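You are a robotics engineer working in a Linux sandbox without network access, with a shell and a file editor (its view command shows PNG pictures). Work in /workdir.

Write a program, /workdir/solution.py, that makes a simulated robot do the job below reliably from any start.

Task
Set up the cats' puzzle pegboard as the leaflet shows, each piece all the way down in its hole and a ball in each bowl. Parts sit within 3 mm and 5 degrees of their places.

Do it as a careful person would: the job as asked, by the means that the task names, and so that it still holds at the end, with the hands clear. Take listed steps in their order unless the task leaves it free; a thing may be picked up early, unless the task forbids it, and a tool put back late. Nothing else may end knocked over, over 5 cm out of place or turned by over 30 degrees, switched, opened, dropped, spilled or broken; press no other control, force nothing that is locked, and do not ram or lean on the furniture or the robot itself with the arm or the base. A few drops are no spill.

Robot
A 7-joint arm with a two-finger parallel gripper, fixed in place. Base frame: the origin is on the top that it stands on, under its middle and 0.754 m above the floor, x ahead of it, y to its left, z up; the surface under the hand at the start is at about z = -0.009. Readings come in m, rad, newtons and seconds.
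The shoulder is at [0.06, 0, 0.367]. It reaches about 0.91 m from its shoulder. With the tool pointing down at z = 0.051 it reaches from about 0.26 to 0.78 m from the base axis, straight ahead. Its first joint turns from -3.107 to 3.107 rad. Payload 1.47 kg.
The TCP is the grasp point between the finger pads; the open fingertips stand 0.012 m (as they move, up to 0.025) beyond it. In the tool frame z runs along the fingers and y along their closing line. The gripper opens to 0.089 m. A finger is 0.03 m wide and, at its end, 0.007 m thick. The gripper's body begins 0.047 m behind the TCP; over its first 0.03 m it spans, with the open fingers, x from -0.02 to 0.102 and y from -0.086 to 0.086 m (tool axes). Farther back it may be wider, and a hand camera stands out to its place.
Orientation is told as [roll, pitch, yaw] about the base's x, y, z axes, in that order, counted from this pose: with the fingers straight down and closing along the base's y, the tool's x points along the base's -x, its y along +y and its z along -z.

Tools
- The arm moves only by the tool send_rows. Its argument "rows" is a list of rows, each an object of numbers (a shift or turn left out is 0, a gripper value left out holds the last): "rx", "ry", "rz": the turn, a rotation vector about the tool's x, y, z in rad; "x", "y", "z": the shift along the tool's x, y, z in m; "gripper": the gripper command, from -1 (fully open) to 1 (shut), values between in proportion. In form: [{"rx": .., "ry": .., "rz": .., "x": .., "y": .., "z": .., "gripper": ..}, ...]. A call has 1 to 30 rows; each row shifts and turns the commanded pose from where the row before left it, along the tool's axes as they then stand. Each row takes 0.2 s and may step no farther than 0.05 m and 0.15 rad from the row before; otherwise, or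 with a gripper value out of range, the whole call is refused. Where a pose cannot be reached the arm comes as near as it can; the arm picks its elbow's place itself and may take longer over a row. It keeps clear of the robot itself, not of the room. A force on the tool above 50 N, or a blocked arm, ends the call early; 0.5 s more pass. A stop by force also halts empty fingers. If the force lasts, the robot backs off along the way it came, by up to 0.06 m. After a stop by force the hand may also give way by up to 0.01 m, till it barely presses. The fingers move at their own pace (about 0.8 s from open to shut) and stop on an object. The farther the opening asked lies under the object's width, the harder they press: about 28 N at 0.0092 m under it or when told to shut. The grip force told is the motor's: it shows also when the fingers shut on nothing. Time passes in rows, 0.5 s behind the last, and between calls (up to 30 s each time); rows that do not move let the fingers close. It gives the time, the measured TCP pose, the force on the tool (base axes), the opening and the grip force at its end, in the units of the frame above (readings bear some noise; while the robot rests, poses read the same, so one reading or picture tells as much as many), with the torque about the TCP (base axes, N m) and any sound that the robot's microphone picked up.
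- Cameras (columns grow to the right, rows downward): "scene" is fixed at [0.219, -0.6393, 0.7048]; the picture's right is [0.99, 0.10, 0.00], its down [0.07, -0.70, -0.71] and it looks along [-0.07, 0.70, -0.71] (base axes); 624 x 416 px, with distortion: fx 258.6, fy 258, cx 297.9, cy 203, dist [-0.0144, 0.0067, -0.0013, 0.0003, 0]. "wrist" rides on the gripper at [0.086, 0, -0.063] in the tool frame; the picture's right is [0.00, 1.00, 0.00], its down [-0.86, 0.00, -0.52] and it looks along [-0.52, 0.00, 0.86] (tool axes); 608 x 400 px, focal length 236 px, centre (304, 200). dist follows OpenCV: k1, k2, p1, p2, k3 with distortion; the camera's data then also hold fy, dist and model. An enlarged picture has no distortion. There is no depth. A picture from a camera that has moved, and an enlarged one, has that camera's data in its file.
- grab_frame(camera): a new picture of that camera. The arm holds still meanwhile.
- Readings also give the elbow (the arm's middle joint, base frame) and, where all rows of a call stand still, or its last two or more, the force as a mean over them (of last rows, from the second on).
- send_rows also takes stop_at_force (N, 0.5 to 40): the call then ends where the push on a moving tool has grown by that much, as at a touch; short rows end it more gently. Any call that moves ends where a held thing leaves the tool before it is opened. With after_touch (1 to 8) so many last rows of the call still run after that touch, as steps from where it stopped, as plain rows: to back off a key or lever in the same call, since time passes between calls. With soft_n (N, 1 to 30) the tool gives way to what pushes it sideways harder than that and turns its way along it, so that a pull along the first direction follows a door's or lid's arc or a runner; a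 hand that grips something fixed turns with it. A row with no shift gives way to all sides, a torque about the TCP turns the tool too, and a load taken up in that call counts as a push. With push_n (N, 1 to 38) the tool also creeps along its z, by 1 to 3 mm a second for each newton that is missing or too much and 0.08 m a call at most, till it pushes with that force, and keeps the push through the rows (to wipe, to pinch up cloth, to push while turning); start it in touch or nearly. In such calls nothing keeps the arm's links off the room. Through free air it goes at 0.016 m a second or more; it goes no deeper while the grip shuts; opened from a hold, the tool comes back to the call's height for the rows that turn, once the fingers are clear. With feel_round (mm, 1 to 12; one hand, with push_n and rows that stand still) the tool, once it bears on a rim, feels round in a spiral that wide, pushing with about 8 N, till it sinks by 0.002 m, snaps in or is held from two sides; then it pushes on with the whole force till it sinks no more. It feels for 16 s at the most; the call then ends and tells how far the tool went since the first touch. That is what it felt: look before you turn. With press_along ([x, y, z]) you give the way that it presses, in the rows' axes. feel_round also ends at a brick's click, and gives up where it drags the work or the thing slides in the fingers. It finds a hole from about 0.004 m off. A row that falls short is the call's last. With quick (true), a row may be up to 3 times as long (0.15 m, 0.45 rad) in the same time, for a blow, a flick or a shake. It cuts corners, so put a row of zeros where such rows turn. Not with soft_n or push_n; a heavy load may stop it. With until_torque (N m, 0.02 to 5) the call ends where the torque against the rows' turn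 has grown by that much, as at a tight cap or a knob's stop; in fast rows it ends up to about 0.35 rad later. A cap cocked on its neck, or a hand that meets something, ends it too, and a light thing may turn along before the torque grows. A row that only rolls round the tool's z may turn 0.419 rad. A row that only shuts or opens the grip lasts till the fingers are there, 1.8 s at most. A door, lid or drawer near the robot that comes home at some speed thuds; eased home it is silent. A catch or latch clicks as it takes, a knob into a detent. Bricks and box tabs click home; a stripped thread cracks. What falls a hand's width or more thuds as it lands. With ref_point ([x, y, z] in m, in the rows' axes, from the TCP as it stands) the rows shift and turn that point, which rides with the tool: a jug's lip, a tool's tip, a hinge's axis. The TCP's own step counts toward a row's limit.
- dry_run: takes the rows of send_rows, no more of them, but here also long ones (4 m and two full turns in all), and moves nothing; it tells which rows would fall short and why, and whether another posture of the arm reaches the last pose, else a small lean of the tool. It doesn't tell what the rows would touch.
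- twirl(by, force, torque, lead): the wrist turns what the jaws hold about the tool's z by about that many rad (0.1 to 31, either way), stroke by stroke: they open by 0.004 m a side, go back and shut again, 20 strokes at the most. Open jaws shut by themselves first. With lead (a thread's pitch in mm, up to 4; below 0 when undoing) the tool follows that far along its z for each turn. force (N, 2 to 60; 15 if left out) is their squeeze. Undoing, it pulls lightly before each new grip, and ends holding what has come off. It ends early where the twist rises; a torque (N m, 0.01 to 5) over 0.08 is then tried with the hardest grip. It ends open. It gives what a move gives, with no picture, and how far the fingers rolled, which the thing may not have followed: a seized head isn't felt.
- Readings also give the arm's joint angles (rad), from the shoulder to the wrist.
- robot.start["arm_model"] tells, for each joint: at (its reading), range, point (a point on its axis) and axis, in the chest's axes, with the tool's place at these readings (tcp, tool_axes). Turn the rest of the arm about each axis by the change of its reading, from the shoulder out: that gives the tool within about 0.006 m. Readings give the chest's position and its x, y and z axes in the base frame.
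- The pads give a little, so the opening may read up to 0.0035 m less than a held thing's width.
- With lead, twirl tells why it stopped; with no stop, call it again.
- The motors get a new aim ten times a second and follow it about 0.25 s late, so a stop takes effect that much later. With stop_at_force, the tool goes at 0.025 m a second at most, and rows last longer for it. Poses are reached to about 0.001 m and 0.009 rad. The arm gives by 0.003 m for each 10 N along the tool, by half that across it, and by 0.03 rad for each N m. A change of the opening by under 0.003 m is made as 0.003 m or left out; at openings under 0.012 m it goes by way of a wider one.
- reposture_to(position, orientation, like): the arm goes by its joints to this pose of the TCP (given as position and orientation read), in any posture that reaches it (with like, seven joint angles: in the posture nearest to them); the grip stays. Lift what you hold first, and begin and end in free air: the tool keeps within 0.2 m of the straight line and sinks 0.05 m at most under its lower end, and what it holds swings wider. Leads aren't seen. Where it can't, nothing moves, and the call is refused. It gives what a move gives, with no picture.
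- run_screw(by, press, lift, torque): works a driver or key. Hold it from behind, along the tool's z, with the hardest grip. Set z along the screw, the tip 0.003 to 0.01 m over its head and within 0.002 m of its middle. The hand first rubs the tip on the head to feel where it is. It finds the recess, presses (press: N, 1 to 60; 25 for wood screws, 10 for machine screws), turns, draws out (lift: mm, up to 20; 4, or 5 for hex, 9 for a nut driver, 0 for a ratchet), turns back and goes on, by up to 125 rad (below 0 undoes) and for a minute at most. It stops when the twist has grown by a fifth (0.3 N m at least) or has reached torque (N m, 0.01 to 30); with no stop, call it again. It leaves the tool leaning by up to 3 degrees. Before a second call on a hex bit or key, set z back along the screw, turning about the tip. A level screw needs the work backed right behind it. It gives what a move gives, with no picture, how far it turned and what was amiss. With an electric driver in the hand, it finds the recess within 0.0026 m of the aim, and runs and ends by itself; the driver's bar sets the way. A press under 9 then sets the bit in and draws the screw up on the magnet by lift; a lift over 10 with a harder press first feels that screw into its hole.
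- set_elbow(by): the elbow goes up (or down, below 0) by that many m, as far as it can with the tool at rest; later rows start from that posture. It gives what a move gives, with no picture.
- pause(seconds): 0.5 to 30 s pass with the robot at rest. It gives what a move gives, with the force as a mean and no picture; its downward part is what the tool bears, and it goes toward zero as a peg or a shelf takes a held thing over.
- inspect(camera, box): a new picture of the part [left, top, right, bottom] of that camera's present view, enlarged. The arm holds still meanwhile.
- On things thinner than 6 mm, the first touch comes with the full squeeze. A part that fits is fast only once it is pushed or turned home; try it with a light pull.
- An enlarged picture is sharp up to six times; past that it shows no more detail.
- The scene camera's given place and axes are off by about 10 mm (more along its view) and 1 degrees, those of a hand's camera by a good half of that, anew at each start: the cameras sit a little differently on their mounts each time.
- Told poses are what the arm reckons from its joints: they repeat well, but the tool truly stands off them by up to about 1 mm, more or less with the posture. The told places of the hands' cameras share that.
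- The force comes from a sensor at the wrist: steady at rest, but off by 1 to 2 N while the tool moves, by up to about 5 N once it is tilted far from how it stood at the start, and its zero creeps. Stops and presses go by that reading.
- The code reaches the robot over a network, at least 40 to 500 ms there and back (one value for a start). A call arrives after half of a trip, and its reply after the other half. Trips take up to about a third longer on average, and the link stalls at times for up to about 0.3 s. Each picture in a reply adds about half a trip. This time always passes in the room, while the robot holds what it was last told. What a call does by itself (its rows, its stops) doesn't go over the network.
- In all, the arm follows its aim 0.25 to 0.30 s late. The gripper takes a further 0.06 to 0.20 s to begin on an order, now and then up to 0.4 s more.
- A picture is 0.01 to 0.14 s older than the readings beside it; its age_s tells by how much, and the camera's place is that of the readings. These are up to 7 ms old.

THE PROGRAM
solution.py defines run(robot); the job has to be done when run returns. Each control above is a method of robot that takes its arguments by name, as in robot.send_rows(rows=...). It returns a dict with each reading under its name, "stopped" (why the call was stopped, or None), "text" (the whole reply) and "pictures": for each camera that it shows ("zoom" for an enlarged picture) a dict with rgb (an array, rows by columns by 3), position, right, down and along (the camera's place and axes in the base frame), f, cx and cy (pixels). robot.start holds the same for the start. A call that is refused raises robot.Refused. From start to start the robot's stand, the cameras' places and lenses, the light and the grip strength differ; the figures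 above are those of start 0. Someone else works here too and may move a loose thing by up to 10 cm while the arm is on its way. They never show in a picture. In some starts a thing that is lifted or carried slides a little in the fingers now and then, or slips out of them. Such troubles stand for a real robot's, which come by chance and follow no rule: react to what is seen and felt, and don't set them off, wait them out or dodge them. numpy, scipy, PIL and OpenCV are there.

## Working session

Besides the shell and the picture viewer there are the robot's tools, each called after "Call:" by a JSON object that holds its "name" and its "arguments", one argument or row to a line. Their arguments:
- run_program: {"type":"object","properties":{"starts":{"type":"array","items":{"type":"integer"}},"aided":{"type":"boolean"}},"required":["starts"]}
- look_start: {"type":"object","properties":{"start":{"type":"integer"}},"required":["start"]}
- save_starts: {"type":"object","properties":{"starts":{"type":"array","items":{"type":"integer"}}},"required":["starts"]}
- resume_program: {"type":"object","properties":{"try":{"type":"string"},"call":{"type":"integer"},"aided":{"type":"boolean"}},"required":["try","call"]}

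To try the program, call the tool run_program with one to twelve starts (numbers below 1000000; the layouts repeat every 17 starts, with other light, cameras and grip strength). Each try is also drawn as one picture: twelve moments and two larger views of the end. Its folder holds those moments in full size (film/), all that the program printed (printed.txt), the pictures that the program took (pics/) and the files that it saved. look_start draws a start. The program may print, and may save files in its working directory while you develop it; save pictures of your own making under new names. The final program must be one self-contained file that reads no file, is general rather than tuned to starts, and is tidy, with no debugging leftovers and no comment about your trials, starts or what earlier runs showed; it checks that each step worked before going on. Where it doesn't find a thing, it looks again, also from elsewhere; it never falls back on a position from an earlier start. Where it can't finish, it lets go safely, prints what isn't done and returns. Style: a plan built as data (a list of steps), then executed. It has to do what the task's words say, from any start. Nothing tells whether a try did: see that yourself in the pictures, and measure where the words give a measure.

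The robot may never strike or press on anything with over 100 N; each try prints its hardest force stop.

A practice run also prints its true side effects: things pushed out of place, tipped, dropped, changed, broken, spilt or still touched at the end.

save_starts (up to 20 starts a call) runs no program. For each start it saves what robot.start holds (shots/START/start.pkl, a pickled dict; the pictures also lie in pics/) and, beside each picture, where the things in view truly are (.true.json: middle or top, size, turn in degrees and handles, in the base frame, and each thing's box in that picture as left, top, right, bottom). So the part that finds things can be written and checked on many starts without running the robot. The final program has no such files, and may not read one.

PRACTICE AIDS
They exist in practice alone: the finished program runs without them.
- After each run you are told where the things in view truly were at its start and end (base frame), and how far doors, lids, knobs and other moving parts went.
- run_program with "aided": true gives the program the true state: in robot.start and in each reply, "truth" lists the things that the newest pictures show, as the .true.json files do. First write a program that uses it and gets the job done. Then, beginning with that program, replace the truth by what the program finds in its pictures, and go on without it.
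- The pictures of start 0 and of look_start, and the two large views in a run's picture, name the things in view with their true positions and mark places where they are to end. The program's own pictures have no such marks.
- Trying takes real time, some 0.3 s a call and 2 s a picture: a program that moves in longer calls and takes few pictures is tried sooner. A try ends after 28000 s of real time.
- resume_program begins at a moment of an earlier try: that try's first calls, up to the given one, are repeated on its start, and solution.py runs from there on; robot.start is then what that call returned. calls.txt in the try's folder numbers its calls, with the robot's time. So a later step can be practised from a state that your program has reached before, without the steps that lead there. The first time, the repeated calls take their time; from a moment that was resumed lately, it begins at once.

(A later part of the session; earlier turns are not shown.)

```bash
cd /workdir && cat src/55_grasp.py
```

```text
# ---------------------------------------------------------------- grasps

@dataclass(eq=False)
class Grasp:
    """A way to hold a piece: the tool's pose in the piece's frame and the width between the pads."""
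    tool: np.ndarray
    width: float
    cost: float


def between_pads(tip, points):
    """Which points lie between the pads, whose ends have their middle at the pose `tip`."""
    x, _, z = apply(inverse(tip), points).T
    return (abs(x) < PAD_HALF_WIDTH) & (z < 0) & (z > -PAD_LENGTH)


def round_hold(kind, tip):
    """The pads' pose, their distance and the grasp's weakness on a round piece; None where it would not hold."""
    width, low, high = kind.waist
    band = np.outer(np.arange(low + MM / 2, high, MM), Z)
    held = np.mean([between_pads(tip, band + aside * X).sum() for aside in (-2 * MM, 2 * MM)])
    aside = abs(apply(inverse(tip), band.mean(axis=0))[0])
    return (tip, width, 1.5 * max(1 - held / min(len(band), 18), 0) + 20 * aside) if held >= 4 else None


def tunnel_hold(kind, tip):
    angles = np.linspace(0, np.pi, 135)
    arch = np.c_[0.04 * np.cos(angles), 0 * angles, PEG_LENGTH + 0.0455 * np.sin(angles)]
    held = arch[between_pads(nudged(tip, (0, 0, -0.004, 0, 0, 0)), arch) & between_pads(tip, arch)]
    return (tip, 2 * kind.high[1], max(1 - len(held) / 30, 0) + 20 * abs(held[:, 0].mean())) if len(held) > 15 else None


def rib_hold(kind, tip):
    """A wavy rib twists until it is narrowest between the pads, so the hand takes that twist beforehand."""
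    side = box(np.arange(-0.05, 0.0505, MM), [0], np.arange(0.015, 0.038, 2 * MM))
    held = side[between_pads(tip, side)]
    if len(held) < 120:
        return None
    x = np.unique(held[:, 0])
    twists = np.arange(-0.5, 0.5, 0.01)
    across = np.outer(np.cos(twists), rib_wave(x)) - np.outer(np.sin(twists), x - tip[0, 3])
    widths = np.ptp(across, axis=1) + 0.012 * np.cos(twists)
    best = 10 + np.argmin(widths[10:-10])
    lever = (min(widths[best - 10], widths[best + 10]) - widths[best]) / 0.1
    twist = turn(twists[best] * Z)
    tip = frame(tip[:3, 3] + twist @ Y * (across[best].max() + across[best].min()) / 2, twist @ tip[:3, :3])
    weakness = max(1 - len(held) / 300, 0) + 20 * abs(held[:, 0].mean()) + 100 * max(0.005 - lever, 0)
    return (tip, widths[best], weakness) if lever > 0.001 else None


def grasp_at(tip, width, cost):
    """The grasp whose pads' ends have their middle at the pose `tip`."""
    return Grasp(tip @ frame(-fingertip(width) * Z), width, cost)


def side_grasps(kind):
    """Grasps that close across a piece's y: from above and, for a piece that has fallen over, from all round."""
    hold, best_level = {TUNNEL: (tunnel_hold, 0.036), RIB: (rib_hold, 0.020), TOADSTOOL: (round_hold, 0.028),
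                        BOWL: (round_hold, 0.024)}.get(kind, (round_hold, 0.016))
    for lean in np.radians([*range(-60, 61, 10), -45, 45, *range(80, 281, 20)]):
        for x, level in itertools.product(np.arange(-0.048, 0.049, 0.004), np.arange(0.008, 0.049, 0.004)):
            held = hold(kind, frame((x, 0, level + PAD_HALF_WIDTH * abs(np.sin(lean))), turn(lean * Y) @ CAMERA_OUTWARD))
            if held:
                tip, width, weakness = held
                too_low = 60 * max(min(best_level, 0.02) - level, 0) + (level < 0.014)
                yield grasp_at(tip, width, weakness + min(1.3 * lean ** 2, 3) + 15 * abs(level - best_level) + too_low)


def lying_rib_grasps():
    """Grasps on the top and bottom of a rib, between its pegs."""
    for lean, x, flip in itertools.product(np.radians(np.arange(-60, 61, 15)), np.arange(-2, 3) * 0.006, (0, np.pi)):
        tip = frame((x, 0, PAD_HALF_WIDTH * abs(np.sin(lean)) - 0.006), turn(lean * Y) @ turn(flip * Z) @ CAMERA_OUTWARD)
        yield grasp_at(frame(0.026 * Z, turn(-np.pi / 2 * X)) @ tip, 0.028, 3 + 20 * abs(x))


def lying_tunnel_grasps():
    """Grasps on the tunnel's wall from its crown down to a leg; each spot has its slope and its width between the pads."""
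    spots = [((0, 0, 0.0553), 1.571, 0.0095), ((0.0219, 0, 0.0482), 0.834, 0.0112), ((0.0398, 0, 0.014), 0.127, 0.0127)]
    for (spot, slope, width), lean in itertools.product(spots, np.radians([90, 110, 125, 135, 145])):
        for short, side, flip in itertools.product((0.004, 0.011), (-1, 1), (-1, 1)):
            rotation = turn(side * lean * X) @ turn(flip * np.pi / 2 * Z) @ CAMERA_OUTWARD
            tip = frame(spot, turn(-slope * Y)) @ frame((0, side * short, PAD_HALF_WIDTH * (1 - np.sin(lean))), rotation)
            yield grasp_at(tip, width, 3.5 + 130 * short - np.sin(lean))


def end_grasps(kind):
    """Grasps on the foot and the top of a round piece that lies against something."""
    for depth, aside, flip in itertools.product((0.006, 0.003, 0.001, -0.001), (0, -0.013, 0.013), (-1, 1)):
        tip = frame(kind.middle, turn(np.pi / 2 * Y)) @ frame((0, aside, depth), turn(flip * np.pi / 2 * Z))
        yield grasp_at(tip, kind.high[2], 5 - 100 * depth + 20 * abs(aside))


def ball_grasps():
    for aside, depth, cost in ((0, 8, 0), (5, 6, 0.4), (-5, 6, 0.4), (9, 4, 1.0), (-9, 4, 1.0)):
        yield grasp_at(frame((aside * MM, 0, -depth * MM), CAMERA_OUTWARD), 2 * BALL_RADIUS, cost)


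@lru_cache(maxsize=None)
def grasps(kind):
    """The grasps of a kind of piece, best first."""
    found = list(ball_grasps() if kind is BALL else side_grasps(kind))
    found += end_grasps(kind) if kind.waist else {RIB: lying_rib_grasps, TUNNEL: lying_tunnel_grasps}.get(kind, list)()
    found = [grasp for grasp in found if kind.distance(apply(grasp.tool, housing_points())) > 0.006
             and kind.distance(apply(grasp.tool, hand_points(round(grasp.width / MM) + 8))) > 0.0015]
    return sorted(found, key=lambda grasp: grasp.cost)


def alike_poses(kind, pose):
    """Poses in which a piece looks the same as in this one."""
    if kind.is_long:
        return [pose, pose @ frame(rotation=turn(np.pi * Z))]
    outward = bearing_of(pose[:3, 3])
    spins = [turn(k * np.pi / 12 * Z) for k in range(24)]
    if kind is BALL:
        return [frame(pose[:3, 3], turn(outward * Z) @ spin @ turn(lean * Y))
                for spin in spins for lean in (0, 0.3, -0.3, 0.55, -0.55, 0.75, -0.75, 0.9, -0.9)]
    x, y, _ = pose[:3, :3].T @ (turn(outward * Z) @ X if abs(pose[2, 2]) > 0.995 else Z)
    return [pose @ frame(rotation=turn(np.arctan2(y, x) * Z) @ spin) for spin in spins]


@dataclass
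class Stand:
    """Where the hand takes or leaves a piece, how wide it opens there, and where it passes laden and empty."""
    tool: np.ndarray
    opening: float
    hover: np.ndarray
    above: np.ndarray
    cost: float


@dataclass(eq=False)
class Transfer:
    piece: Piece
    seat: np.ndarray
    grasp: Grasp
    pick: Stand
    drop: Stand

    @property
    def cost(self):
        return self.grasp.cost + self.pick.cost + self.drop.cost + self.piece.failures


PICK_PLAYS, DROP_PLAYS, LAY_PLAYS = (0.008, 0.005, 0.003), (0.004, 0.0025), (0.011, 0.008)
LIFT, HOVER = 0.018, 0.024
MOST_LEAN, LEAST_ROOM = 1.1, 0.0006


def laden_points(kind, tool, width):
    """Surface points of the hand and of the piece that it holds, in the tool frame."""
    return np.vstack([hand_points(round(width / MM)), apply(inverse(tool), kind.points)])


def way_out(world, tool, points, ignore=()):
    """A pose clear above the pieces that the hand reaches from this one in a straight line, or None."""
    rise = max(world.mat + 0.085 - apply(tool, points)[:, 2].min(), 0.04)
    slanting, backward = Z - tool[:3, 2], 0.05 * Z - tool[:3, 2]
    return climb(world, tool, rise, points, ignore, (slanting, backward, Z) if tool[2, 2] < -0.85 else (backward, slanting, Z))


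def release_pose(kind, seat, grasp):
    """Where a piece is let go: on its seat, or as near as the fingers' ends allow."""
    if kind.pegs and seat[2, 2] < 0.99:
        return seat
    lowest = apply(grasp.tool, finger_parts(grasp.width)[0])[:, 2].min()
    rim = BOWL.high[2] - BALL_IN_BOWL if kind is BALL else PEG_LENGTH
    return shifted(seat, max(rim + 0.0025 - lowest, 0) * Z)


# ---------------------------------------------------------------- planning a transfer

def roomy(world, kind, poses, most):
    """So many pieces at those of these poses that are free, the roomiest and handiest first."""
    def drawback(piece):
        nearest = min((norm(other.middle - piece.middle) - other.kind.size for other in world.pieces), default=1)
        return abs(norm((piece.middle - SHOULDER)[:2]) - 0.4) - 2 * min(nearest - kind.size, 0.06)

    bare = replace(world, collars=[])
    free = [Piece(kind, pose) for pose in poses
            if (bare if pose[2, 2] > 0.99 else world).clearance(apply(pose, kind.points)) > 0.012]
    return sorted(free, key=drawback)[:most]


def spare_sockets(world, kind):
    """The piece as it would stand in holes or collars that are free."""
    holes = apply(world.board, HOLES - PEG_LENGTH * Z)
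    collars = [collar.pose[:3, 3] for collar in world.collars]
    if not kind.is_long:
        return roomy(world, kind, [frame(spot) for spot in [*holes[::2], *collars]], 20 * len(kind.pegs))
    pairs = [pair for spots in (holes[::2], collars) for pair in itertools.combinations(spots, 2)]
    return roomy(world, kind, [frame((a + b) / 2, turn(np.arctan2(*(b - a)[1::-1]) * Z))
                               for a, b in pairs if abs(norm(b - a) - 2 * PITCH) < 0.0003], 24)


def propped(world, kind):
    """A rib on one end or the tunnel aslant, with the board's edge propping the side to which it tips easily."""
    stance = {RIB: frame((-0.026, RIB.high[1], RIB.high[0]), turn(np.pi / 2 * Y)),
              TUNNEL: frame(0.012 * Y, turn(0.645 * X)) @ frame((0, TUNNEL.high[1], -PEG_LENGTH))}[kind]
    edges = [(0, BOARD_HIGH[1]), (np.pi / 2, BOARD_HIGH[0]), (-np.pi / 2, BOARD_HIGH[0])]
    poses = [world.board @ frame(rotation=turn(side * Z)) @ frame((along, edge + 0.0007, BOARD_LOW[2])) @ stance
             for (side, edge), along in itertools.product(edges, (0, -0.035, 0.035, -0.07, 0.07))]
    return roomy(world, kind, poses, len(poses))


def laid_out(world, kind, rotation):
    """The piece as it would lie so tilted on open, level ground, turned this way and that."""
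    around = lathe([(kind.size / MM + 10, 0)], sides=12)
    spots = apply(world.board, box(np.arange(-0.36, 0.37, 0.06), np.arange(-0.06, 0.19, 0.06), [0]))
    spots = [spot for spot in spots if len({world.ground_under(point) for point in spot + around}) == 1]
    middled = frame(rotation=rotation) @ frame(-kind.middle)
    height = -apply(middled, kind.corners)[:, 2].min()
    return roomy(world, kind, [shifted(pose, spot * (1, 1, 0)) for spot in spots
                               for pose in spun(middled, world.ground_under(spot) + height, 8)], 32)


def stopovers(world, piece):
    """Where a piece may be left to take it anew, in rungs: each is a step farther from standing in its place."""
    kind = piece.kind
    yield spare_sockets(world, kind)
    if kind.is_long:
        yield propped(world, kind)
    for rest in sorted(kind.rests, key=lambda rest: -rest[2, 2]):
        if kind.pegs and min(piece.pose[2, 2] + 0.2, -0.3) < rest[2, 2] < (0.2 if kind.is_long else 0.5):
            yield laid_out(world, kind, rest[:3, :3])
    if kind.pegs and not piece.is_upright:
        yield [stop for stop in laid_out(world, kind, piece.pose[:3, :3]) if norm(stop.middle - piece.middle) > 0.04]


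def in_the_way(world, pieces):
    """The other pieces that stand close to these, the nearest first."""
    points = np.vstack([apply(piece.pose, piece.kind.points) for piece in pieces])
    gaps = {other: other.kind.distance(apply(inverse(other.pose), points)) for other in world.pieces if other not in pieces}
    return [other for other in sorted(gaps, key=gaps.get)[:3] if gaps[other] < 0.05]


def is_like(a, b):
    return norm((a - b)[:3] * (1, 1, 1, 10)) < 0.15


class Planner:
    """Looks for the easiest ways to move pieces of one kind, each in a single grasp.

    It keeps off the stands of the transfers that have failed, and off the grasps that have failed twice.
    """

    def __init__(self, world, kind, failed=()):
        self.world, self.kind = world, kind
        self.refused, self.stands = [transfer.pick.tool for transfer in failed], {}
        self.grasps = [grasp for grasp in grasps(kind) if sum(is_like(grasp.tool, each.grasp.tool) for each in failed) < 2]

    def refuse(self, stand):
        self.refused.append(stand.tool)
        self.stands = {key: other for key, other in self.stands.items() if not (other and is_like(other.tool, stand.tool))}

    def tools(self, pose, grasp):
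        """The tool poses within reach for a grasp on a piece, with their strains, the easiest first."""
        options = []
        for alike in alike_poses(self.kind, pose):
            tool = alike @ grasp.tool
            held = posture(tool) if tool[2, 2] < -np.cos(MOST_LEAN) else None
            if held and not any(is_like(tool, other) for other in self.refused):
                lean = 1 + tool[2, 2]
                awkward = lean * (3 if self.kind is BALL else 0.5) + 5 * max(lean - 0.3, 0) + tool[2, 1] ** 2
                flat_sight = 4 * max(0.4 + 0.7 * (tool[2, 2] - tool[2, 0]), 0) * (pose[2, 2] > 0.99)
                options.append((held[0] + awkward + flat_sight, tool))
        return sorted(options, key=score_of)

    def points_down(self, piece, grasp):
        """A quick test whether the hand can come from above for this grasp."""
        up, approach = piece.pose[2, :3], grasp.tool[:3, 2]
        across = abs(up[:2] @ approach[:2]) if self.kind.is_long else np.hypot(*up[:2]) * np.hypot(*approach[:2])
        return across - up[2] * approach[2] > np.cos(MOST_LEAN) or self.kind is BALL

    def hover(self, world, piece, grasp, tool, lift):
        """The tool's pose once the piece is lifted so, or in any way if none is given; None if there is no room."""
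        points = laden_points(self.kind, grasp.tool, grasp.width)
        if lift is None:
            return climb(world, tool, LIFT, points, [piece], [Z + aside for aside in (0, X / 2, Y / 2, -X / 2, -Y / 2)])
        return lift @ tool if world.is_free(lift @ tool, points, 0.002, [piece]) else None

    def easiest_stand(self, world, piece, grasp, plays, lift):
        """The easiest stand for a grasp on a piece, with the widest of these plays that fits; or None."""
        best = None
        for strain, tool in self.tools(piece.pose, grasp):
            if best and strain >= best.cost:
                break
            if (not world.is_free(tool, hand_points(round(grasp.width / MM)), LEAST_ROOM, [piece])
                    or (hover := self.hover(world, piece, grasp, tool, lift)) is None):
                continue
            for play in plays:
                opening = min(grasp.width + 2 * play, FULL_OPENING)
                points = hand_points(round(opening / MM))
                room = world.clearance(apply(tool, points), [piece])
                least = min(room, world.height_over_ground(apply(tool, points)))
                cost = strain + 80 * max(0.009 - room, 0) + 800 * max(0.0024 - least, 0) + 40 * (plays[0] - play)
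                if least > LEAST_ROOM and (not best or cost < best.cost):
                    above = way_out(world.including(piece), tool, points)
                    if above is not None:
                        best = Stand(tool, opening, hover, above, cost)
        return best

    def pick(self, piece, grasp, taken):
        if (piece, grasp) not in self.stands:
            world = self.world if piece is taken else self.world.without(taken)
            lift = frame(LIFT * Z) if piece.is_upright and self.kind.pegs else None
            self.stands[piece, grasp] = self.easiest_stand(world, piece, grasp, PICK_PLAYS, lift)
        return self.stands[piece, grasp]

    def drop(self, goal, grasp, taken):
        taken = taken if norm(taken.middle - goal.middle) < 0.15 else None
        if (goal, grasp, taken) not in self.stands:
            placed = Piece(self.kind, release_pose(self.kind, goal.pose, grasp))
            plays = DROP_PLAYS if goal.is_upright else LAY_PLAYS
            self.stands[goal, grasp, taken] = self.easiest_stand(self.world.without(taken), placed, grasp, plays, frame(HOVER * Z))
        return self.stands[goal, grasp, taken]

    def can_pick(self, piece):
        return any(self.pick(piece, grasp, piece) for grasp in self.grasps)

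    def direct(self, pieces, goal):
        """The easiest transfer of one of these pieces to a goal, or None."""
        best = None
        for grasp, piece in itertools.product(self.grasps, pieces):
            if best and 2 * grasp.cost > best.cost + best.grasp.cost:
                break
            pick = self.points_down(piece, grasp) and self.points_down(goal, grasp) and self.pick(piece, grasp, piece)
            if pick and (drop := self.drop(goal, grasp, piece)):
                transfer = Transfer(piece, goal.pose, grasp, pick, drop)
                best = transfer if not best or transfer.cost < best.cost else best
        return best

    def leads_on(self, piece, stop, goal):
        """Whether a piece that is left at a stopover can readily be taken from there to a goal."""
        suitable = (grasp for grasp in self.grasps
                    if self.points_down(stop, grasp) and self.points_down(goal, grasp) and self.drop(goal, grasp, piece))
        return any(self.pick(stop, grasp, piece) for grasp in itertools.islice(suitable, 150))

    def moves(self, pieces, seat):
        """Transfers that bring one of the pieces to a seat, then those to stopovers from which it can get there."""
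        goal = Piece(self.kind, seat)
        yield from itertools.islice(iter(lambda: self.direct(pieces, goal), None), 25)
        for piece in filter(self.can_pick, pieces):
            onward = [goal]
            for rung in stopovers(self.world.without(piece), piece):
                useful = (stop for stop in rung if any(self.leads_on(piece, stop, later) for later in onward))
                useful = list(itertools.islice(useful, 10))
                for stop in useful:
                    yield from itertools.islice(iter(lambda: self.direct([piece], stop), None), 3)
                onward = useful + onward

    def moves_aside(self, piece, spots):
        """Transfers that take a piece well away from these spots."""
        world = self.world.without(piece)
        stops = spare_sockets(world, self.kind)
        if not (self.kind.pegs and piece.is_upright):
            stops += laid_out(world, self.kind, piece.pose[:3, :3])
        for stop in stops:
            if norm(spots - stop.middle, axis=1).min() > 0.08 + self.kind.size:
                yield from itertools.islice(iter(lambda: self.direct([piece], stop), None), 3)

    def slides(self, piece, shift):
        """Transfers that shift a piece so without taking it out of its holes."""
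        motion = frame(shift)
        for grasp in self.grasps:
            if pick := self.points_down(piece, grasp) and self.pick(piece, grasp, piece):
                drop = replace(pick, tool=motion @ pick.tool, hover=motion @ pick.hover, above=motion @ pick.above)
                yield Transfer(piece, motion @ piece.pose, grasp, pick, drop)


def carrying_way(world, transfer):
    """The way of a piece from just out of its collar to just over its seat, or None."""
    points = laden_points(transfer.piece.kind, transfer.grasp.tool, transfer.grasp.width)
    way = next(routes(world, transfer.pick.hover, transfer.drop.hover, points, [transfer.piece]), None)
    return way and [transfer.pick.hover] + way
```

```bash
cd /workdir && sed -n 1,300p src/60_job.py
```

```text
# ---------------------------------------------------------------- looking around

SURE = 0.7


def slanting(target, spin, slant):
    """A line of sight that comes down on a point at a slant, from beyond it if the spin is zero."""
    return turn((bearing_of(target) + spin) * Z) @ turn(slant * Y) @ -Z


class Lookout:
    """Moves the hand through free air and keeps the world up to date from its camera."""

    def __init__(self, robot):
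        self.robot = robot
        self.arm = Arm(robot)
        self.world = self.white = self.plan_view = None
        self.correction = np.zeros(6)
        self.stock = Counter()
        self.last_seen = []
        self.search_slants = itertools.cycle([0 * X, 0.4 * X, -0.4 * Y, -0.4 * X])

    def view(self):
        picture = self.robot.grab_frame(camera="wrist")["pictures"]["wrist"]
        return View(picture, self.correction, self.arm.pose, self.arm.gap, self.white)

    def zoom(self, view, pixels, border=25):
        """An enlarged picture of the part of the present view that holds these pixels."""
        size = np.array(view.shape[::-1])
        low, high = np.clip((pixels.min(axis=0) - border, pixels.max(axis=0) + border), 0, size)
        extent = size * max(((high - low) / size).max(), 0.2)
        corner = np.clip((low + high - extent) / 2, 0, size - extent)
        reply = self.robot.inspect(camera="wrist", box=np.r_[corner, corner + extent].round().astype(int).tolist())
        return View(reply["pictures"]["zoom"], self.correction, self.arm.pose, self.arm.gap, self.white)

    def travel(self, pose, load=()):
        """Takes the hand, with the piece that it may hold, to a pose by a free way; tells whether it got there."""
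        points = np.vstack([self.arm.hand]
                           + [apply(inverse(self.arm.pose) @ piece.pose, piece.kind.points) for piece in load])
        for way in itertools.islice(routes(self.world, self.arm.goal, pose, points, load), 4):
            if self.arm.can_follow(way):
                return self.arm.follow(way, *(LADEN_PACE if load else ()))
        return False

    def rise(self, bearing):
        """Brings the hand high above the table, with the elbow up and the wrist untwisted."""
        heading, radius, height = polar(self.arm.goal)[:3]
        shift = turn(heading * Z) @ (np.clip(radius, 0.3, 0.5) - radius, 0, max(0.40 - height, 0))
        self.arm.follow([shifted(self.arm.goal, shift)])
        return self.arm.pose[2, 3] > 0.34 and any(self.arm.unwind(from_polar(bearing, r, 0.38)) for r in (0.33, 0.40, 0.47))

    def look(self, target, distance, direction=-Z, spin=0.0):
        """A picture of a point from about this distance and direction, or None where the arm gets none."""
        for count, pose in enumerate(itertools.islice(viewpoints(self.world, target, distance, direction, spin), 12)):
            if count == 5 or count == 0 and self.arm.is_wound_up:
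                self.rise(bearing_of(target))
            if self.travel(pose):
                self.arm.open_to(FULL_OPENING)
                return self.view()
        dbg("no view", target, distance)  #DBG
        return None

    def locate_board(self):
        """Finds the board with the hand camera, beginning where the scene camera shows it."""
        hint, _ = find_board(View(self.robot.start["pictures"]["scene"]), ROUGH_LEVEL)
        targets = [from_polar(bearing, radius, ROUGH_LEVEL) for radius in (0.3, 0.5) for bearing in (0, -0.8, 0.8, -1.6, 1.6)]
        for target in targets if hint is None else [hint] + targets:
            self.world = World(frame(target[:3, 3]))
            self.rise(bearing_of(target[:3, 3]))
            for spin in (0.0, 0.7, -0.7):
                view = self.look(self.world.board[:3, 3], 0.38, spin=spin)
                board, holes = (None, 0) if view is None else find_board(view, ROUGH_LEVEL)
                if board is None:
                    break
                self.world.board = board
                if holes > len(HOLES) - ROWS:
                    self.white = board_colour(view, board) / CREAM
                    return
        raise Setback("the pegboard was not found")

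    def read_leaflet(self):
        """Looks round the board for the leaflet; gives the places that its plan view shows."""
        for side, (slant, spin) in itertools.product((0, 1.6, -1.6, np.pi), ((0.75, 0), (0.6, 0.8), (0.6, -0.8), (1.0, 0.3))):
            outward = self.world.board[:3, :3] @ turn(side * Z) @ Y
            view = self.look(self.world.board[:3, 3] + 0.27 * outward + 0.06 * Z, 0.42, unit(slant * outward - Z), spin)
            for pixel in [] if view is None else printed_spots(view, self.world.board):
                near = self.zoom(view, pixel[None], (110, 72))
                for rough in largest_drawings(near)[:2]:
                    close = self.zoom(view, view.project(near.on_level(rough, self.world.mat)), 17)
                    for corners in board_drawings(close):
                        places = read_drawing(close, corners)
                        if places:
                            self.plan_view = close, corners
                            self.world.leaflet = drawing_pose(close, corners, self.correction)
                            dbg("leaflet", len(places), round(sum(norm(p.pose - 1) * (i + 1) for i, p in enumerate(places)), 3))  #DBG
                            self.stock = Counter(place.kind for place in places)
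                            return places
        raise Setback("the leaflet could not be read")

    def survey(self):
        """Calibrates the hand camera on the board's holes, and notes the pieces and the collars in which they stand."""
        world = self.world
        views = []
        for distance, spin, slant in ((0.26, -0.8, 0.3), (0.24, -1.9, 0.45), (0.2, -1.5, 0),
                                      (0.2, 0, 0.45), (0.2, 1.5, 0), (0.24, 1.9, 0.45)):
            view = self.look(world.board[:3, 3], distance, slanting(world.board[:3, 3], spin, slant), spin)
            if view is not None:
                views.append(view)
                world.board, self.correction = calibrate(views, world.board, self.correction)
        if len(views) < 3:
            raise Setback("the pegboard could not be seen from enough sides")
        beside = [view for side in (-1, 1) if (view := self.look(apply(world.board, 0.27 * side * X), 0.28))]
        world.board, self.correction = calibrate(views + beside, world.board, self.correction)
        world.leaflet = drawing_pose(*self.plan_view, self.correction)
        for view in beside:
            self.take_in(view)
        self.search()
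        world.collars = [Piece(COLLAR, piece.pose @ frame(x * X)) for piece in world.pieces for x in piece.kind.pegs
                         if piece.is_upright and abs(piece.pose[2, 3] - world.mat) < MM]

    def missing(self):
        return self.stock - Counter(piece.kind for piece in self.world.pieces)

    def forget(self, piece):
        dbg("forget", piece.kind.name, piece.middle.round(3))  #DBG
        self.world.pieces.remove(piece)
        self.last_seen.append(piece.middle * (1, 1, 0) + self.world.mat * Z)

    def take_in(self, view):
        """Forgets the pieces that a picture shows to be gone, and notes the missing ones that stand on the mat."""
        world = self.world
        for piece in list(world.pieces):
            if unit(view.pose[:3, 3] - piece.middle)[2] > 0.6:
                coloured, shown = cover(view, piece.kind, piece.pose, world.without(piece).solids())
                if shown > 0.7 and coloured < 0.3:
                    self.forget(piece)
        for kind in sorted(self.missing().elements(), key=KINDS.index):
            evidence, patches = unexplained(view, kind, world)
            poses = (standing_piece(view, kind, world, evidence, pixel) for pixel in patches[:5])
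            for pose in itertools.islice((pose for pose in poses if pose is not None), 1):
                world.pieces.append(Piece(kind, pose))
                if world.collars: dbg("found", kind.name, False, versus_truth(kind, pose))  #DBG

    def close_up(self, view, kind, point):
        return self.zoom(view, view.project(point[None]), 1.7 * kind.size * view.scale_at(point))

    def leads(self, view):
        """Close pictures of whatever may be a missing piece, with its likely poses and its kind, the best first."""
        leads = []
        for kind in self.missing():
            for pixel in unexplained(view, kind, self.world)[1][:4]:
                close = self.close_up(view, kind, view.on_level(pixel, self.world.mat + 0.03)[0])
                if fits := likely_poses(close, kind, self.world):
                    leads.append((close, fits, kind))
        return sorted(leads, key=lambda lead: -score_of(lead[1][0]))

    def follow_up(self, close, fits, kind):
        """Looks at a lead from three more sides, and notes the piece if at least two pictures agree on it."""
        closes, middle = [close], apply(fits[0][1], kind.middle)
        for spin in (-1.7, 0, 1.7):
            if view := self.look(middle, 0.2, slanting(middle, spin, 0.55), spin):
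                closes.append(self.close_up(view, kind, middle))
                fits = fits + likely_poses(closes[-1], kind, self.world)
        qualities, pose = max((joint_fit(closes, kind, pose, self.world) for _, pose in fits), key=lambda fit: sum(fit[0]))
        dbg("found", kind.name, np.round(qualities, 2), versus_truth(kind, pose))  #DBG
        if min(qualities[:2]) > SURE:
            self.world.pieces.append(Piece(kind, self.world.at_rest(kind, pose, middle + Z)))

    def search(self):
        """Looks where a piece was last seen, over the board and all round it, until none is missing."""
        near = apply(self.world.home, [(0.27, 0, 0), (0, 0, 0), (-0.27, 0, 0)])
        far = apply(self.world.home, box((0.42, 0, -0.42), (-0.24, 0.14), [0]))
        start = self.last_seen[-1] if self.last_seen else self.arm.pose[:3, 3]
        spots = self.last_seen + [spot for ring in (near, far) for spot in sorted(ring, key=lambda spot: norm(spot - start))]
        self.last_seen = []
        direction = turn(next(self.search_slants)) @ -Z if self.missing() else None
        for spot in spots:
            if self.missing() and (view := self.look(spot, 0.26, direction)):
                self.take_in(view)
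                for close, fits, kind in self.leads(view):
                    if self.missing()[kind] and self.world.is_vacant(apply(fits[0][1], kind.middle), kind):
                        self.follow_up(close, fits, kind)

    def review(self):
        """Looks over the whole board. If it has been moved, so have the pieces on it."""
        world = self.world
        if view := self.look(world.board[:3, 3], 0.3):
            board = board_anew(view, world.board)
            if board is not world.board: dbg("board moved", ((board - world.board)[:3, 3] / MM).round(1), round(apart(board, world.board)[1], 3))  #DBG
            world.move_board(board)
            self.take_in(view)

    def measure(self, piece):
        """Refits a resting piece in a close picture, or forgets it if it is not there; gives the wide picture."""
        view = self.view()
        close = self.zoom(view, view.project(apply(piece.pose, piece.kind.corners)))
        world = self.world.without(piece)
        pose = refit([close], piece.kind, piece.pose, world)
        sure = quality(close, piece.kind, pose, world.solids())
        pose = world.at_rest(piece.kind, pose, close.pose[:3, 3])
        dbg("measure", piece.kind.name, round(sure, 2), ((pose - piece.pose)[:3, 3] / MM).round(1), round(apart(pose, piece.pose)[1], 3), "h", round(LAST[0] / MM, 1), versus_truth(piece.kind, pose))  #DBG
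        if sure > SURE:
            piece.pose = pose
        else:
            self.forget(piece)
        self.take_in(view)
        return view


# ---------------------------------------------------------------- handling the pieces

POISE = 0.003


class Handler:
    """Takes a piece to a seat. While it holds one, `held` is the piece's pose in the tool frame."""

    def __init__(self, lookout):
        self.lookout, self.arm = lookout, lookout.arm
        self.piece = self.width = self.held = None
        self.failed = []

    @property
    def world(self):
        return self.lookout.world

    @property
    def grasp(self):
        return Grasp(inverse(self.held), self.width, 0)

    @property
    def is_holding(self):
        return self.piece is not None and self.arm.gap > max(self.width - 0.009, 0.003)

    def choose(self, kind, moves):
        """The first of a planner's moves that the arm confirms it can make, or None.

        At first it avoids what has failed before, and wants room to spare towards the robot's body.
        If the best move will not do, it starts afresh from an easy posture.
        """
        for patience, afresh, avoided, spare in ((1, False, self.failed, 0.005), (4, True, self.failed, 0.005), (60, False, [], 0)):
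            if afresh or self.arm.is_wound_up:
                self.lookout.rise(bearing_of(self.world.board[:3, 3]))
            planner = Planner(self.world, kind, avoided)
            for transfer in itertools.islice(moves(planner), patience):
                pick, drop = transfer.pick, transfer.drop
                there = next(routes(self.world, self.arm.goal, pick.above, hand_points(round(pick.opening / MM))), None)
                across = carrying_way(self.world, transfer)
                ending = [shifted(drop.tool, -spare * outward_of(drop.tool)), drop.above]
                if there and across and self.arm.can_follow(there + [pick.tool] + across + ending, drop.opening):
                    dbg("transfer", kind.name, "cost", np.round([transfer.grasp.cost, pick.cost, drop.cost], 2), "pick", polar(pick.tool).round(2), "drop", polar(drop.tool).round(2))  #DBG
                    return transfer
                dbg("refused", there is None, across is None, polar(pick.tool).round(2), polar(drop.tool).round(3))  #DBG
                planner.refuse(drop if there and self.arm.can_follow(there + [pick.tool], pick.opening) else pick)
        return None

    def pick(self, transfer):
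        """Looks at the piece once more, feels its way down around it and grips it."""
        piece, stand, expected = transfer.piece, transfer.pick, transfer.piece.pose
        self.arm.open_to(min(self.arm.gap, stand.opening))
        if not self.lookout.travel(stand.above):
            raise Setback("the hand did not get above it")
        self.arm.open_to(stand.opening)
        self.lookout.measure(piece)
        distance, angle = apart(piece.pose, expected)
        if piece not in self.world.pieces or distance > 0.005 or angle > 0.1:
            raise Setback("it is not where it was seen")
        tool = piece.pose @ inverse(expected) @ stand.tool
        if not self.arm.follow([shifted(stand.above, (tool - stand.tool)[:3, 3]), tool], step=0.005, stop_at_force=7):
            self.arm.follow([stand.above], step=0.008)
            raise Setback("the fingers met something on their way to it")
        self.arm.settle(tool)
        self.arm.grip(transfer.grasp.width - 0.012)
        dbg("gripped", self.arm.gap, round(transfer.grasp.width, 4), self.arm.reading["finger_force"], self.arm.force, (apply(inverse(self.arm.pose), tool[:3, 3]) / MM).round(1))  #DBG
        off = inverse(self.arm.pose) @ tool
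        self.piece, self.width = piece, transfer.grasp.width
        self.held = frame(off[:3, 3] * (1, 0, 1), turn(turn_vector(off[:3, :3]) * Y)) @ inverse(transfer.grasp.tool)
        self.check_hold()

    def lift(self, stand):
        lifted = shifted(self.arm.goal, (stand.hover - stand.tool)[:3, 3])
        if not any(self.move([lifted], step=0.004, stop_at_force=15) for _ in range(3)):
            raise Setback("it does not come free")

    def check_hold(self):
        self.piece.pose = self.arm.pose @ self.held
        if not self.is_holding:
            raise Setback("it is not in the fingers")

    def move(self, poses, **options):
        """Moves with the piece; tells whether the last pose was reached."""
        reached = self.arm.follow(poses, **options)
        self.check_hold()
        return reached

    def sight(self, seat):
        """Measures the piece in the fingers and the holes around it; gives the seat as seen from here."""
        kind, expected = self.piece.kind, self.piece.pose
        view = self.lookout.view()
        close = self.lookout.zoom(view, view.project(apply(expected, kind.corners)))
```

```bash
cd /workdir && sed -n 300,600p src/60_job.py; cat dev/tail.py
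```

```text
        close = self.lookout.zoom(view, view.project(apply(expected, kind.corners)))
        pose = held_piece(close, kind, expected, self.world.without(self.piece).solids())
        self.held = inverse(self.arm.pose) @ pose
        self.check_hold()
        on_board = inverse(self.world.board) @ seat
        return board_as_seen(view, self.world.board) @ on_board if BOARD.distance(on_board[None, :3, 3]) < 0.06 else seat

    def aim(self, seat):
        """The tool pose that puts the held piece on its seat with the least turning."""
        kind, now = self.piece.kind, self.piece.pose
        if kind.is_long:
            rotation = min(alike_poses(kind, seat), key=lambda pose: apart(pose, now)[1])[:3, :3]
        else:
            rotation = turn(turn_between(now[:3, 2], seat[:3, 2]) * bool(kind.pegs)) @ now[:3, :3]
        tool = release_pose(kind, frame(seat[:3, 3], rotation), self.grasp) @ self.grasp.tool
        if tool[2, 2] > -np.cos(MOST_LEAN + 0.1) or self.world.room(tool, self.arm.hand, [self.piece]) < 0:
            raise Setback("it has slid too far in the fingers")
        return tool

    def is_in(self, seat):
        """Whether the peg is so far down its hole that the piece drops home when it is let go."""
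        x, y, height = (self.piece.pose - seat)[:3, 3]
        short = release_pose(self.piece.kind, frame(), self.grasp)[2, 3]
        dbg("   at", np.round([x, y, height, short], 4) / MM, self.arm.force)  #DBG
        return height < np.clip(short + 0.002, 0.005, 0.009) and np.hypot(x, y) < 0.008 and self.piece.pose[2, 2] > 0.995

    def press(self, tool):
        """Goes down to just below the level of a tool pose, or until it touches."""
        depth = (self.arm.pose - tool)[2, 3] + MM
        self.move([shifted(self.arm.goal, -depth * Z)], step=0.0015, stop_at_force=5)

    def work_in(self, seat, seen, scope):
        """Feels round for the hole and rights a piece that has entered it at a lean; gives the seat as seen last."""
        for _ in range(2):
            if not self.is_in(seen):
                self.arm.feel_down(scope)
                self.check_hold()
                seen = self.sight(seat)
            tilt, pivot = turn_between(self.piece.pose[:3, 2], Z), frame(apply(self.piece.pose, 0.003 * Z))
            if norm(tilt) < 0.06 or pivot[2, 3] > seen[2, 3] + PEG_LENGTH + MM:
                break
            self.arm.turn_in(pivot @ frame(rotation=turn(tilt)) @ inverse(pivot) @ self.arm.goal)
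            self.check_hold()
            dbg("turned in", round(norm(tilt), 3))  #DBG
        return seen

    def insert(self, seat):
        """Eases the peg down, works it in where it meets the rim, and begins again if it is not seen to be in."""
        seen = self.sight(seat)
        for scope in (0.002, 0.004, 0.004):
            home = self.aim(seen)
            poised = shifted(home, (seen[2, 3] + PEG_LENGTH + POISE - (home @ self.held)[2, 3]) * Z)
            self.move([poised], step=0.005, stop_at_force=6)
            self.arm.settle(poised, self.held[:3, 3])
            self.press(home)
            seen = self.work_in(seat, seen, scope)
            if self.is_in(seen):
                return
            self.move([shifted(poised, POISE * Z)], step=0.004, stop_at_force=12)
        raise Setback("its peg did not find the hole")

    def lay_down(self, seat):
        """Lowers a piece that goes into no hole until it rests, or as far as the fingers allow."""
        home = self.aim(self.sight(seat))
        self.move([shifted(home, LIFT * Z)], step=0.005, stop_at_force=5)
        self.arm.settle(shifted(home, LIFT * Z))
        self.press(home)
        if apart(self.arm.pose, home)[0] > 0.006:
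            raise Setback("it did not get all the way down")

    def other_drops(self, seats):
        """Seats and stands that suit the present hold: at the given seats or else in spare sockets."""
        kind = self.piece.kind
        planner = Planner(self.world, kind)
        for goal in [Piece(kind, seat) for seat in seats] + spare_sockets(self.world.without(self.piece), kind):
            for stand in itertools.islice(iter(lambda: planner.drop(goal, self.grasp, self.piece), None), 2):
                self.arm.raise_elbow()
                dbg("other drop", goal.middle.round(3), polar(stand.tool).round(2))  #DBG
                yield goal.pose, stand
                planner.refuse(stand)

    def deliver(self, transfer):
        """Takes the gripped piece to its seat or, failing that, back again or to wherever it can stand."""
        drops = itertools.chain([(transfer.seat, transfer.drop)], self.other_drops([transfer.seat, self.piece.pose]))
        self.lift(transfer.pick)
        for seat, stand in itertools.islice(drops, 8):
            try:
                arrived = self.lookout.travel(stand.hover, [self.piece])
                self.check_hold()
                if arrived:
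                    (self.insert if self.piece.kind.pegs and seat[2, 2] > 0.99 else self.lay_down)(seat)
                    self.piece.pose = seat
                    return self.let_go(stand.opening)
            except Setback as e:  #DBG
                dbg("setback", e)  #DBG
                if not self.is_holding: raise  #DBG
            except Setback:
                if not self.is_holding:
                    raise
        raise Setback("it could not be put in")

    def slide(self, transfer):
        """Draws the board along by the gripped piece, which sits in it."""
        start = self.arm.pose
        self.arm.haul((transfer.drop.tool - transfer.pick.tool)[:3, 3])
        self.world.move_board(self.arm.pose @ inverse(start) @ self.world.board)
        self.let_go(transfer.drop.opening)

    def let_go(self, opening):
        """Opens the fingers and draws the hand away, if need be after a turn about their closing line."""
        piece, self.piece = self.piece, None
        self.arm.grip(opening)
        for twist in (0, 0, 0, 0.12, -0.12, 0.25, -0.25, 0):
            start = self.arm.goal @ frame(rotation=turn(twist * Y))
            aboves = (way_out(self.world, start, self.arm.hand, ignore) for ignore in ([], [piece]))
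            way = [start] * bool(twist) + [next((above for above in aboves if above is not None), start @ frame(-0.07 * Z))]
            if twist and not (self.world.room(start, self.arm.hand, [piece]) > 0 and self.arm.can_follow(way)):
                continue
            if self.arm.follow(way, step=0.012):
                return

    def give_up(self):
        """Lowers whatever the fingers still hold until it rests, and lets go."""
        if self.is_holding:
            height = apply(self.arm.pose, self.arm.hand)[:, 2].min() - self.world.mat
            self.arm.follow([shifted(self.arm.goal, -height * Z)], step=0.002, stop_at_force=4)
        if self.piece is not None:
            self.lookout.forget(self.piece)
            self.let_go(self.width + 0.008)

    def bring(self, transfer, convey):
        """Grips a piece, conveys it and looks where it has come to rest."""
        piece = transfer.piece
        try:
            self.pick(transfer)
            convey(transfer)
        except Setback:
            piece.failures += 1
            self.failed.append(transfer)
            self.give_up()
            raise
        seen = board_as_seen(self.lookout.measure(piece), self.world.board)
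        if self.world.is_on_board(piece):
            measured, piece.pose = piece.pose, self.world.board @ inverse(seen) @ piece.pose
            dbg("rests", ((piece.pose - transfer.seat)[:3, 3] / MM).round(1), "board", ((measured - piece.pose)[:3, 3] / MM).round(1))  #DBG
            if apart(measured, piece.pose)[0] > 0.003:
                self.lookout.review()


# ---------------------------------------------------------------- the job

MOST_MOVES = 14
DRAW_OUT = 0.042


@dataclass
class Step:
    title: str
    places: list


def build_plan(places):
    """The leaflet's steps in their order, each with the places that it fills."""
    stages = [("tunnel and ribs", (TUNNEL, RIB)), ("cones", (TALL_CONE, SHORT_CONE)),
              ("toadstool and bowls", (TOADSTOOL, BOWL)), ("balls", (BALL,))]
    return [Step(title, [place for kind in kinds for place in places if place.kind is kind]) for title, kinds in stages]


class Job:
    def __init__(self, robot):
        self.lookout = Lookout(robot)
        self.handler = Handler(self.lookout)
        self.places, self.due = [], []

    @property
    def world(self):
        return self.lookout.world

    def prepare(self):
        self.lookout.locate_board()
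        self.places = self.lookout.read_leaflet()
        self.lookout.survey()

    def occupant(self, place):
        """The piece that sits in a place, or None."""
        for piece in self.world.pieces:
            off = inverse(self.world.board @ place.pose) @ piece.pose
            if piece.kind is place.kind is BALL and norm(off[:3, 3]) < 0.012:
                return piece
            if (piece.kind is place.kind and norm(off[:3, 3]) < 0.0025 and piece.is_upright
                    and (not piece.kind.is_long or abs(off[0, 0]) > 0.998)):
                return piece
        return None

    def unfilled(self, places):
        return [place for place in places if not self.occupant(place)]

    def transfers(self, place):
        """Transfers (or None) that fill a place, lead towards that, or take a piece out of the way. Strays go first."""
        seat, placed = self.world.board @ place.pose, [self.occupant(other) for other in self.due]
        loose = [piece for piece in self.world.pieces if piece.kind is place.kind and piece not in placed]
        strays = [piece for piece in loose if not piece.is_upright or self.world.ground_under(piece.middle) != self.world.mat]
        for pieces in filter(None, (strays, [piece for piece in loose if piece not in strays])):
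            yield self.handler.choose(place.kind, lambda planner: planner.moves(pieces, seat))
            can_pick = any(map(Planner(self.world, place.kind).can_pick, pieces))
            spots = np.array([piece.middle for piece in pieces] + [seat[:3, 3]])
            for other in in_the_way(self.world, [Piece(place.kind, seat)] if can_pick else pieces):
                if not other.holds(seat[:3, 3]):
                    yield self.handler.choose(other.kind, lambda planner: planner.moves_aside(other, spots))

    def attempt(self, transfer, convey):
        """Makes a transfer; tells whether it went as planned."""
        try:
            self.handler.bring(transfer, convey)
        except Setback as setback:
            print(f"The {transfer.piece.kind.name}: {setback}.")
            return False
        return True

    def fill(self, place):
        """Moves pieces until the right one is seen to sit in a place, or nothing more can be done for it."""
        self.handler.failed.clear()
        for _ in range(MOST_MOVES):
            self.lookout.search()
            transfer = None if self.occupant(place) else next(filter(None, self.transfers(place)), None)
            if transfer is None:
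                return
            if not self.attempt(transfer, self.handler.deliver):
                self.lookout.review()

    def headroom(self, place):
        """How near a piece comes to the robot's stand on its way down into a place."""
        points = apply(self.world.board @ place.pose, np.vstack([place.kind.points, place.kind.points + HOVER * Z]))
        return box_distance(points, PLATE_LOW, PLATE_HIGH).min()

    def slides(self, shift):
        """Transfers (or None) that shift the board by a seated piece on two pegs, the middlemost first."""
        for place in sorted(self.due, key=lambda place: norm(place.pose[:2, 3])):
            if handle := place.kind.is_long and self.occupant(place):
                yield self.handler.choose(place.kind, lambda planner: planner.slides(handle, shift))

    def draw_out_board(self):
        """Slides the board a little way from the robot, unless it is seen to lie there already."""
        home = self.world.home
        goal = home[:3, 3] + DRAW_OUT * max([*home[:3, :2].T, *-home[:3, :2].T], key=home[:3, 3].dot)
        self.handler.failed.clear()
        for _ in range(3):
            self.lookout.search()
            shift = goal - self.world.board[:3, 3]
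            transfer = next(filter(None, self.slides(shift)), None) if 0.005 < norm(shift) < DRAW_OUT + 0.015 else None
            if transfer is None:
                return
            self.attempt(transfer, self.handler.slide)
            self.lookout.review()
            dbg("board off goal", round(norm(goal - self.world.board[:3, 3]) / MM, 1))  #DBG

    def carry_out(self, step):
        """Fills a step's places, then looks over the board and makes good what is amiss so far.

        Places that lie too close to the robot's stand come last, and the board is drawn out for them.
        """
        self.due += step.places
        for least_headroom in (0.005, 0.06, 0.06):
            for place in sorted(self.unfilled(self.due), key=lambda place: self.headroom(place) < least_headroom):
                if self.headroom(place) < least_headroom:
                    self.draw_out_board()
                self.fill(place)
            self.lookout.review()
            if not self.unfilled(self.due):
                return
        raise Setback(f"the step '{step.title}' could not be finished")


def run(robot):
    job = Job(robot)
    try:
        job.prepare()
        for step in build_plan(job.places):
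            job.carry_out(step)
    except (Setback, robot.Refused, ValueError, cv2.error) as reason:
        dbg('STOP', _tb.format_exc())  #DBG
        job.handler.give_up()
        print(f"Stopped: {reason}. Not done: {'; '.join(map(str, job.unfilled(job.places))) or 'everything'}.")
    else:
        print(f"All {len(job.places)} pieces sit where the leaflet shows them.")


# ---- development recorder
import pickle as _pk, time as _tm, traceback as _tb
np.set_printoptions(suppress=True, linewidth=200)
_KNOWN={'time_s','position','orientation','wrist_force','wrist_torque','finger_gap','finger_force','joint angles','elbow',"joints allow a turn about the tool's z of",'chest position','chest axes','mean force'}
_LOG=[]; _REC=[]
def dbg(*a):
    _LOG.append(f"[{len(_REC)}] "+" ".join(str(x) for x in a))
LAST=[0]
def versus_truth(kind,pose):
    m=apply(pose,kind.middle); T=[t for t in _ROBOT.truth or [] if t['name']==kind.name]
    tilt=np.degrees(np.arccos(min(1,pose[2,2])))*bool(kind.pegs)
    if not T: return f"@{m.round(4)} tilt {tilt:.0f}"
    t=min(T,key=lambda t:norm(t['centre']-m))
    return f"| err {((m-t['centre'])/MM).round(1)} tilt {tilt:.0f}/{t.get('tilt')}"
_print=print
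def print(*a):
    dbg("PRINT",*a)
class _Rec:
    def __init__(s,r): s._r=r; s.start=r.start; s.Refused=r.Refused; s.truth=r.start.get('truth')
    def __getattr__(s,n):
        def f(**k):
            try: r=getattr(s._r,n)(**k)
            except s.Refused as e:
                _REC.append((n,k,'refused '+str(e))); raise
            _REC.append((n,k,r))
            if r.get('pictures'): s.truth=r.get('truth')
            if n in('send_rows','pause','reposture_to','set_elbow'):
                ex=[l[:110] for l in r['text'].split('\n') if l.split(':')[0] not in _KNOWN and 'changed by as much' not in l and 'so far' not in l]
                if ex: dbg('>>',r['time_s'],ex)
            return r
        return f
_run=run
def run(robot):
    global _ROBOT
    t=_tm.time(); c=_tm.process_time(); _ROBOT=_Rec(robot)
    try: _run(_ROBOT)
    except Exception: dbg('CRASH',_tb.format_exc()); _print('CRASH')
    dbg('real',round(_tm.time()-t),'cpu',round(_tm.process_time()-c))
    open('log.txt','w').write('\n'.join(_LOG)+'\n')
    def slim(r):
        if isinstance(r,dict) and r.get('pictures'):
            r=dict(r); r['pictures']={k:{a:(int(b.astype(np.int64).sum()) if a=='rgb' else b) for a,b in v.items()} for k,v in r['pictures'].items()}
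        return r
    _pk.dump((slim(robot.start),[(n,k,slim(r)) for n,k,r in _REC]),open('rec.pkl','wb'))
    _print('\n'.join([l[:160] for l in _LOG if 'PRINT' in l][-4:]))
```

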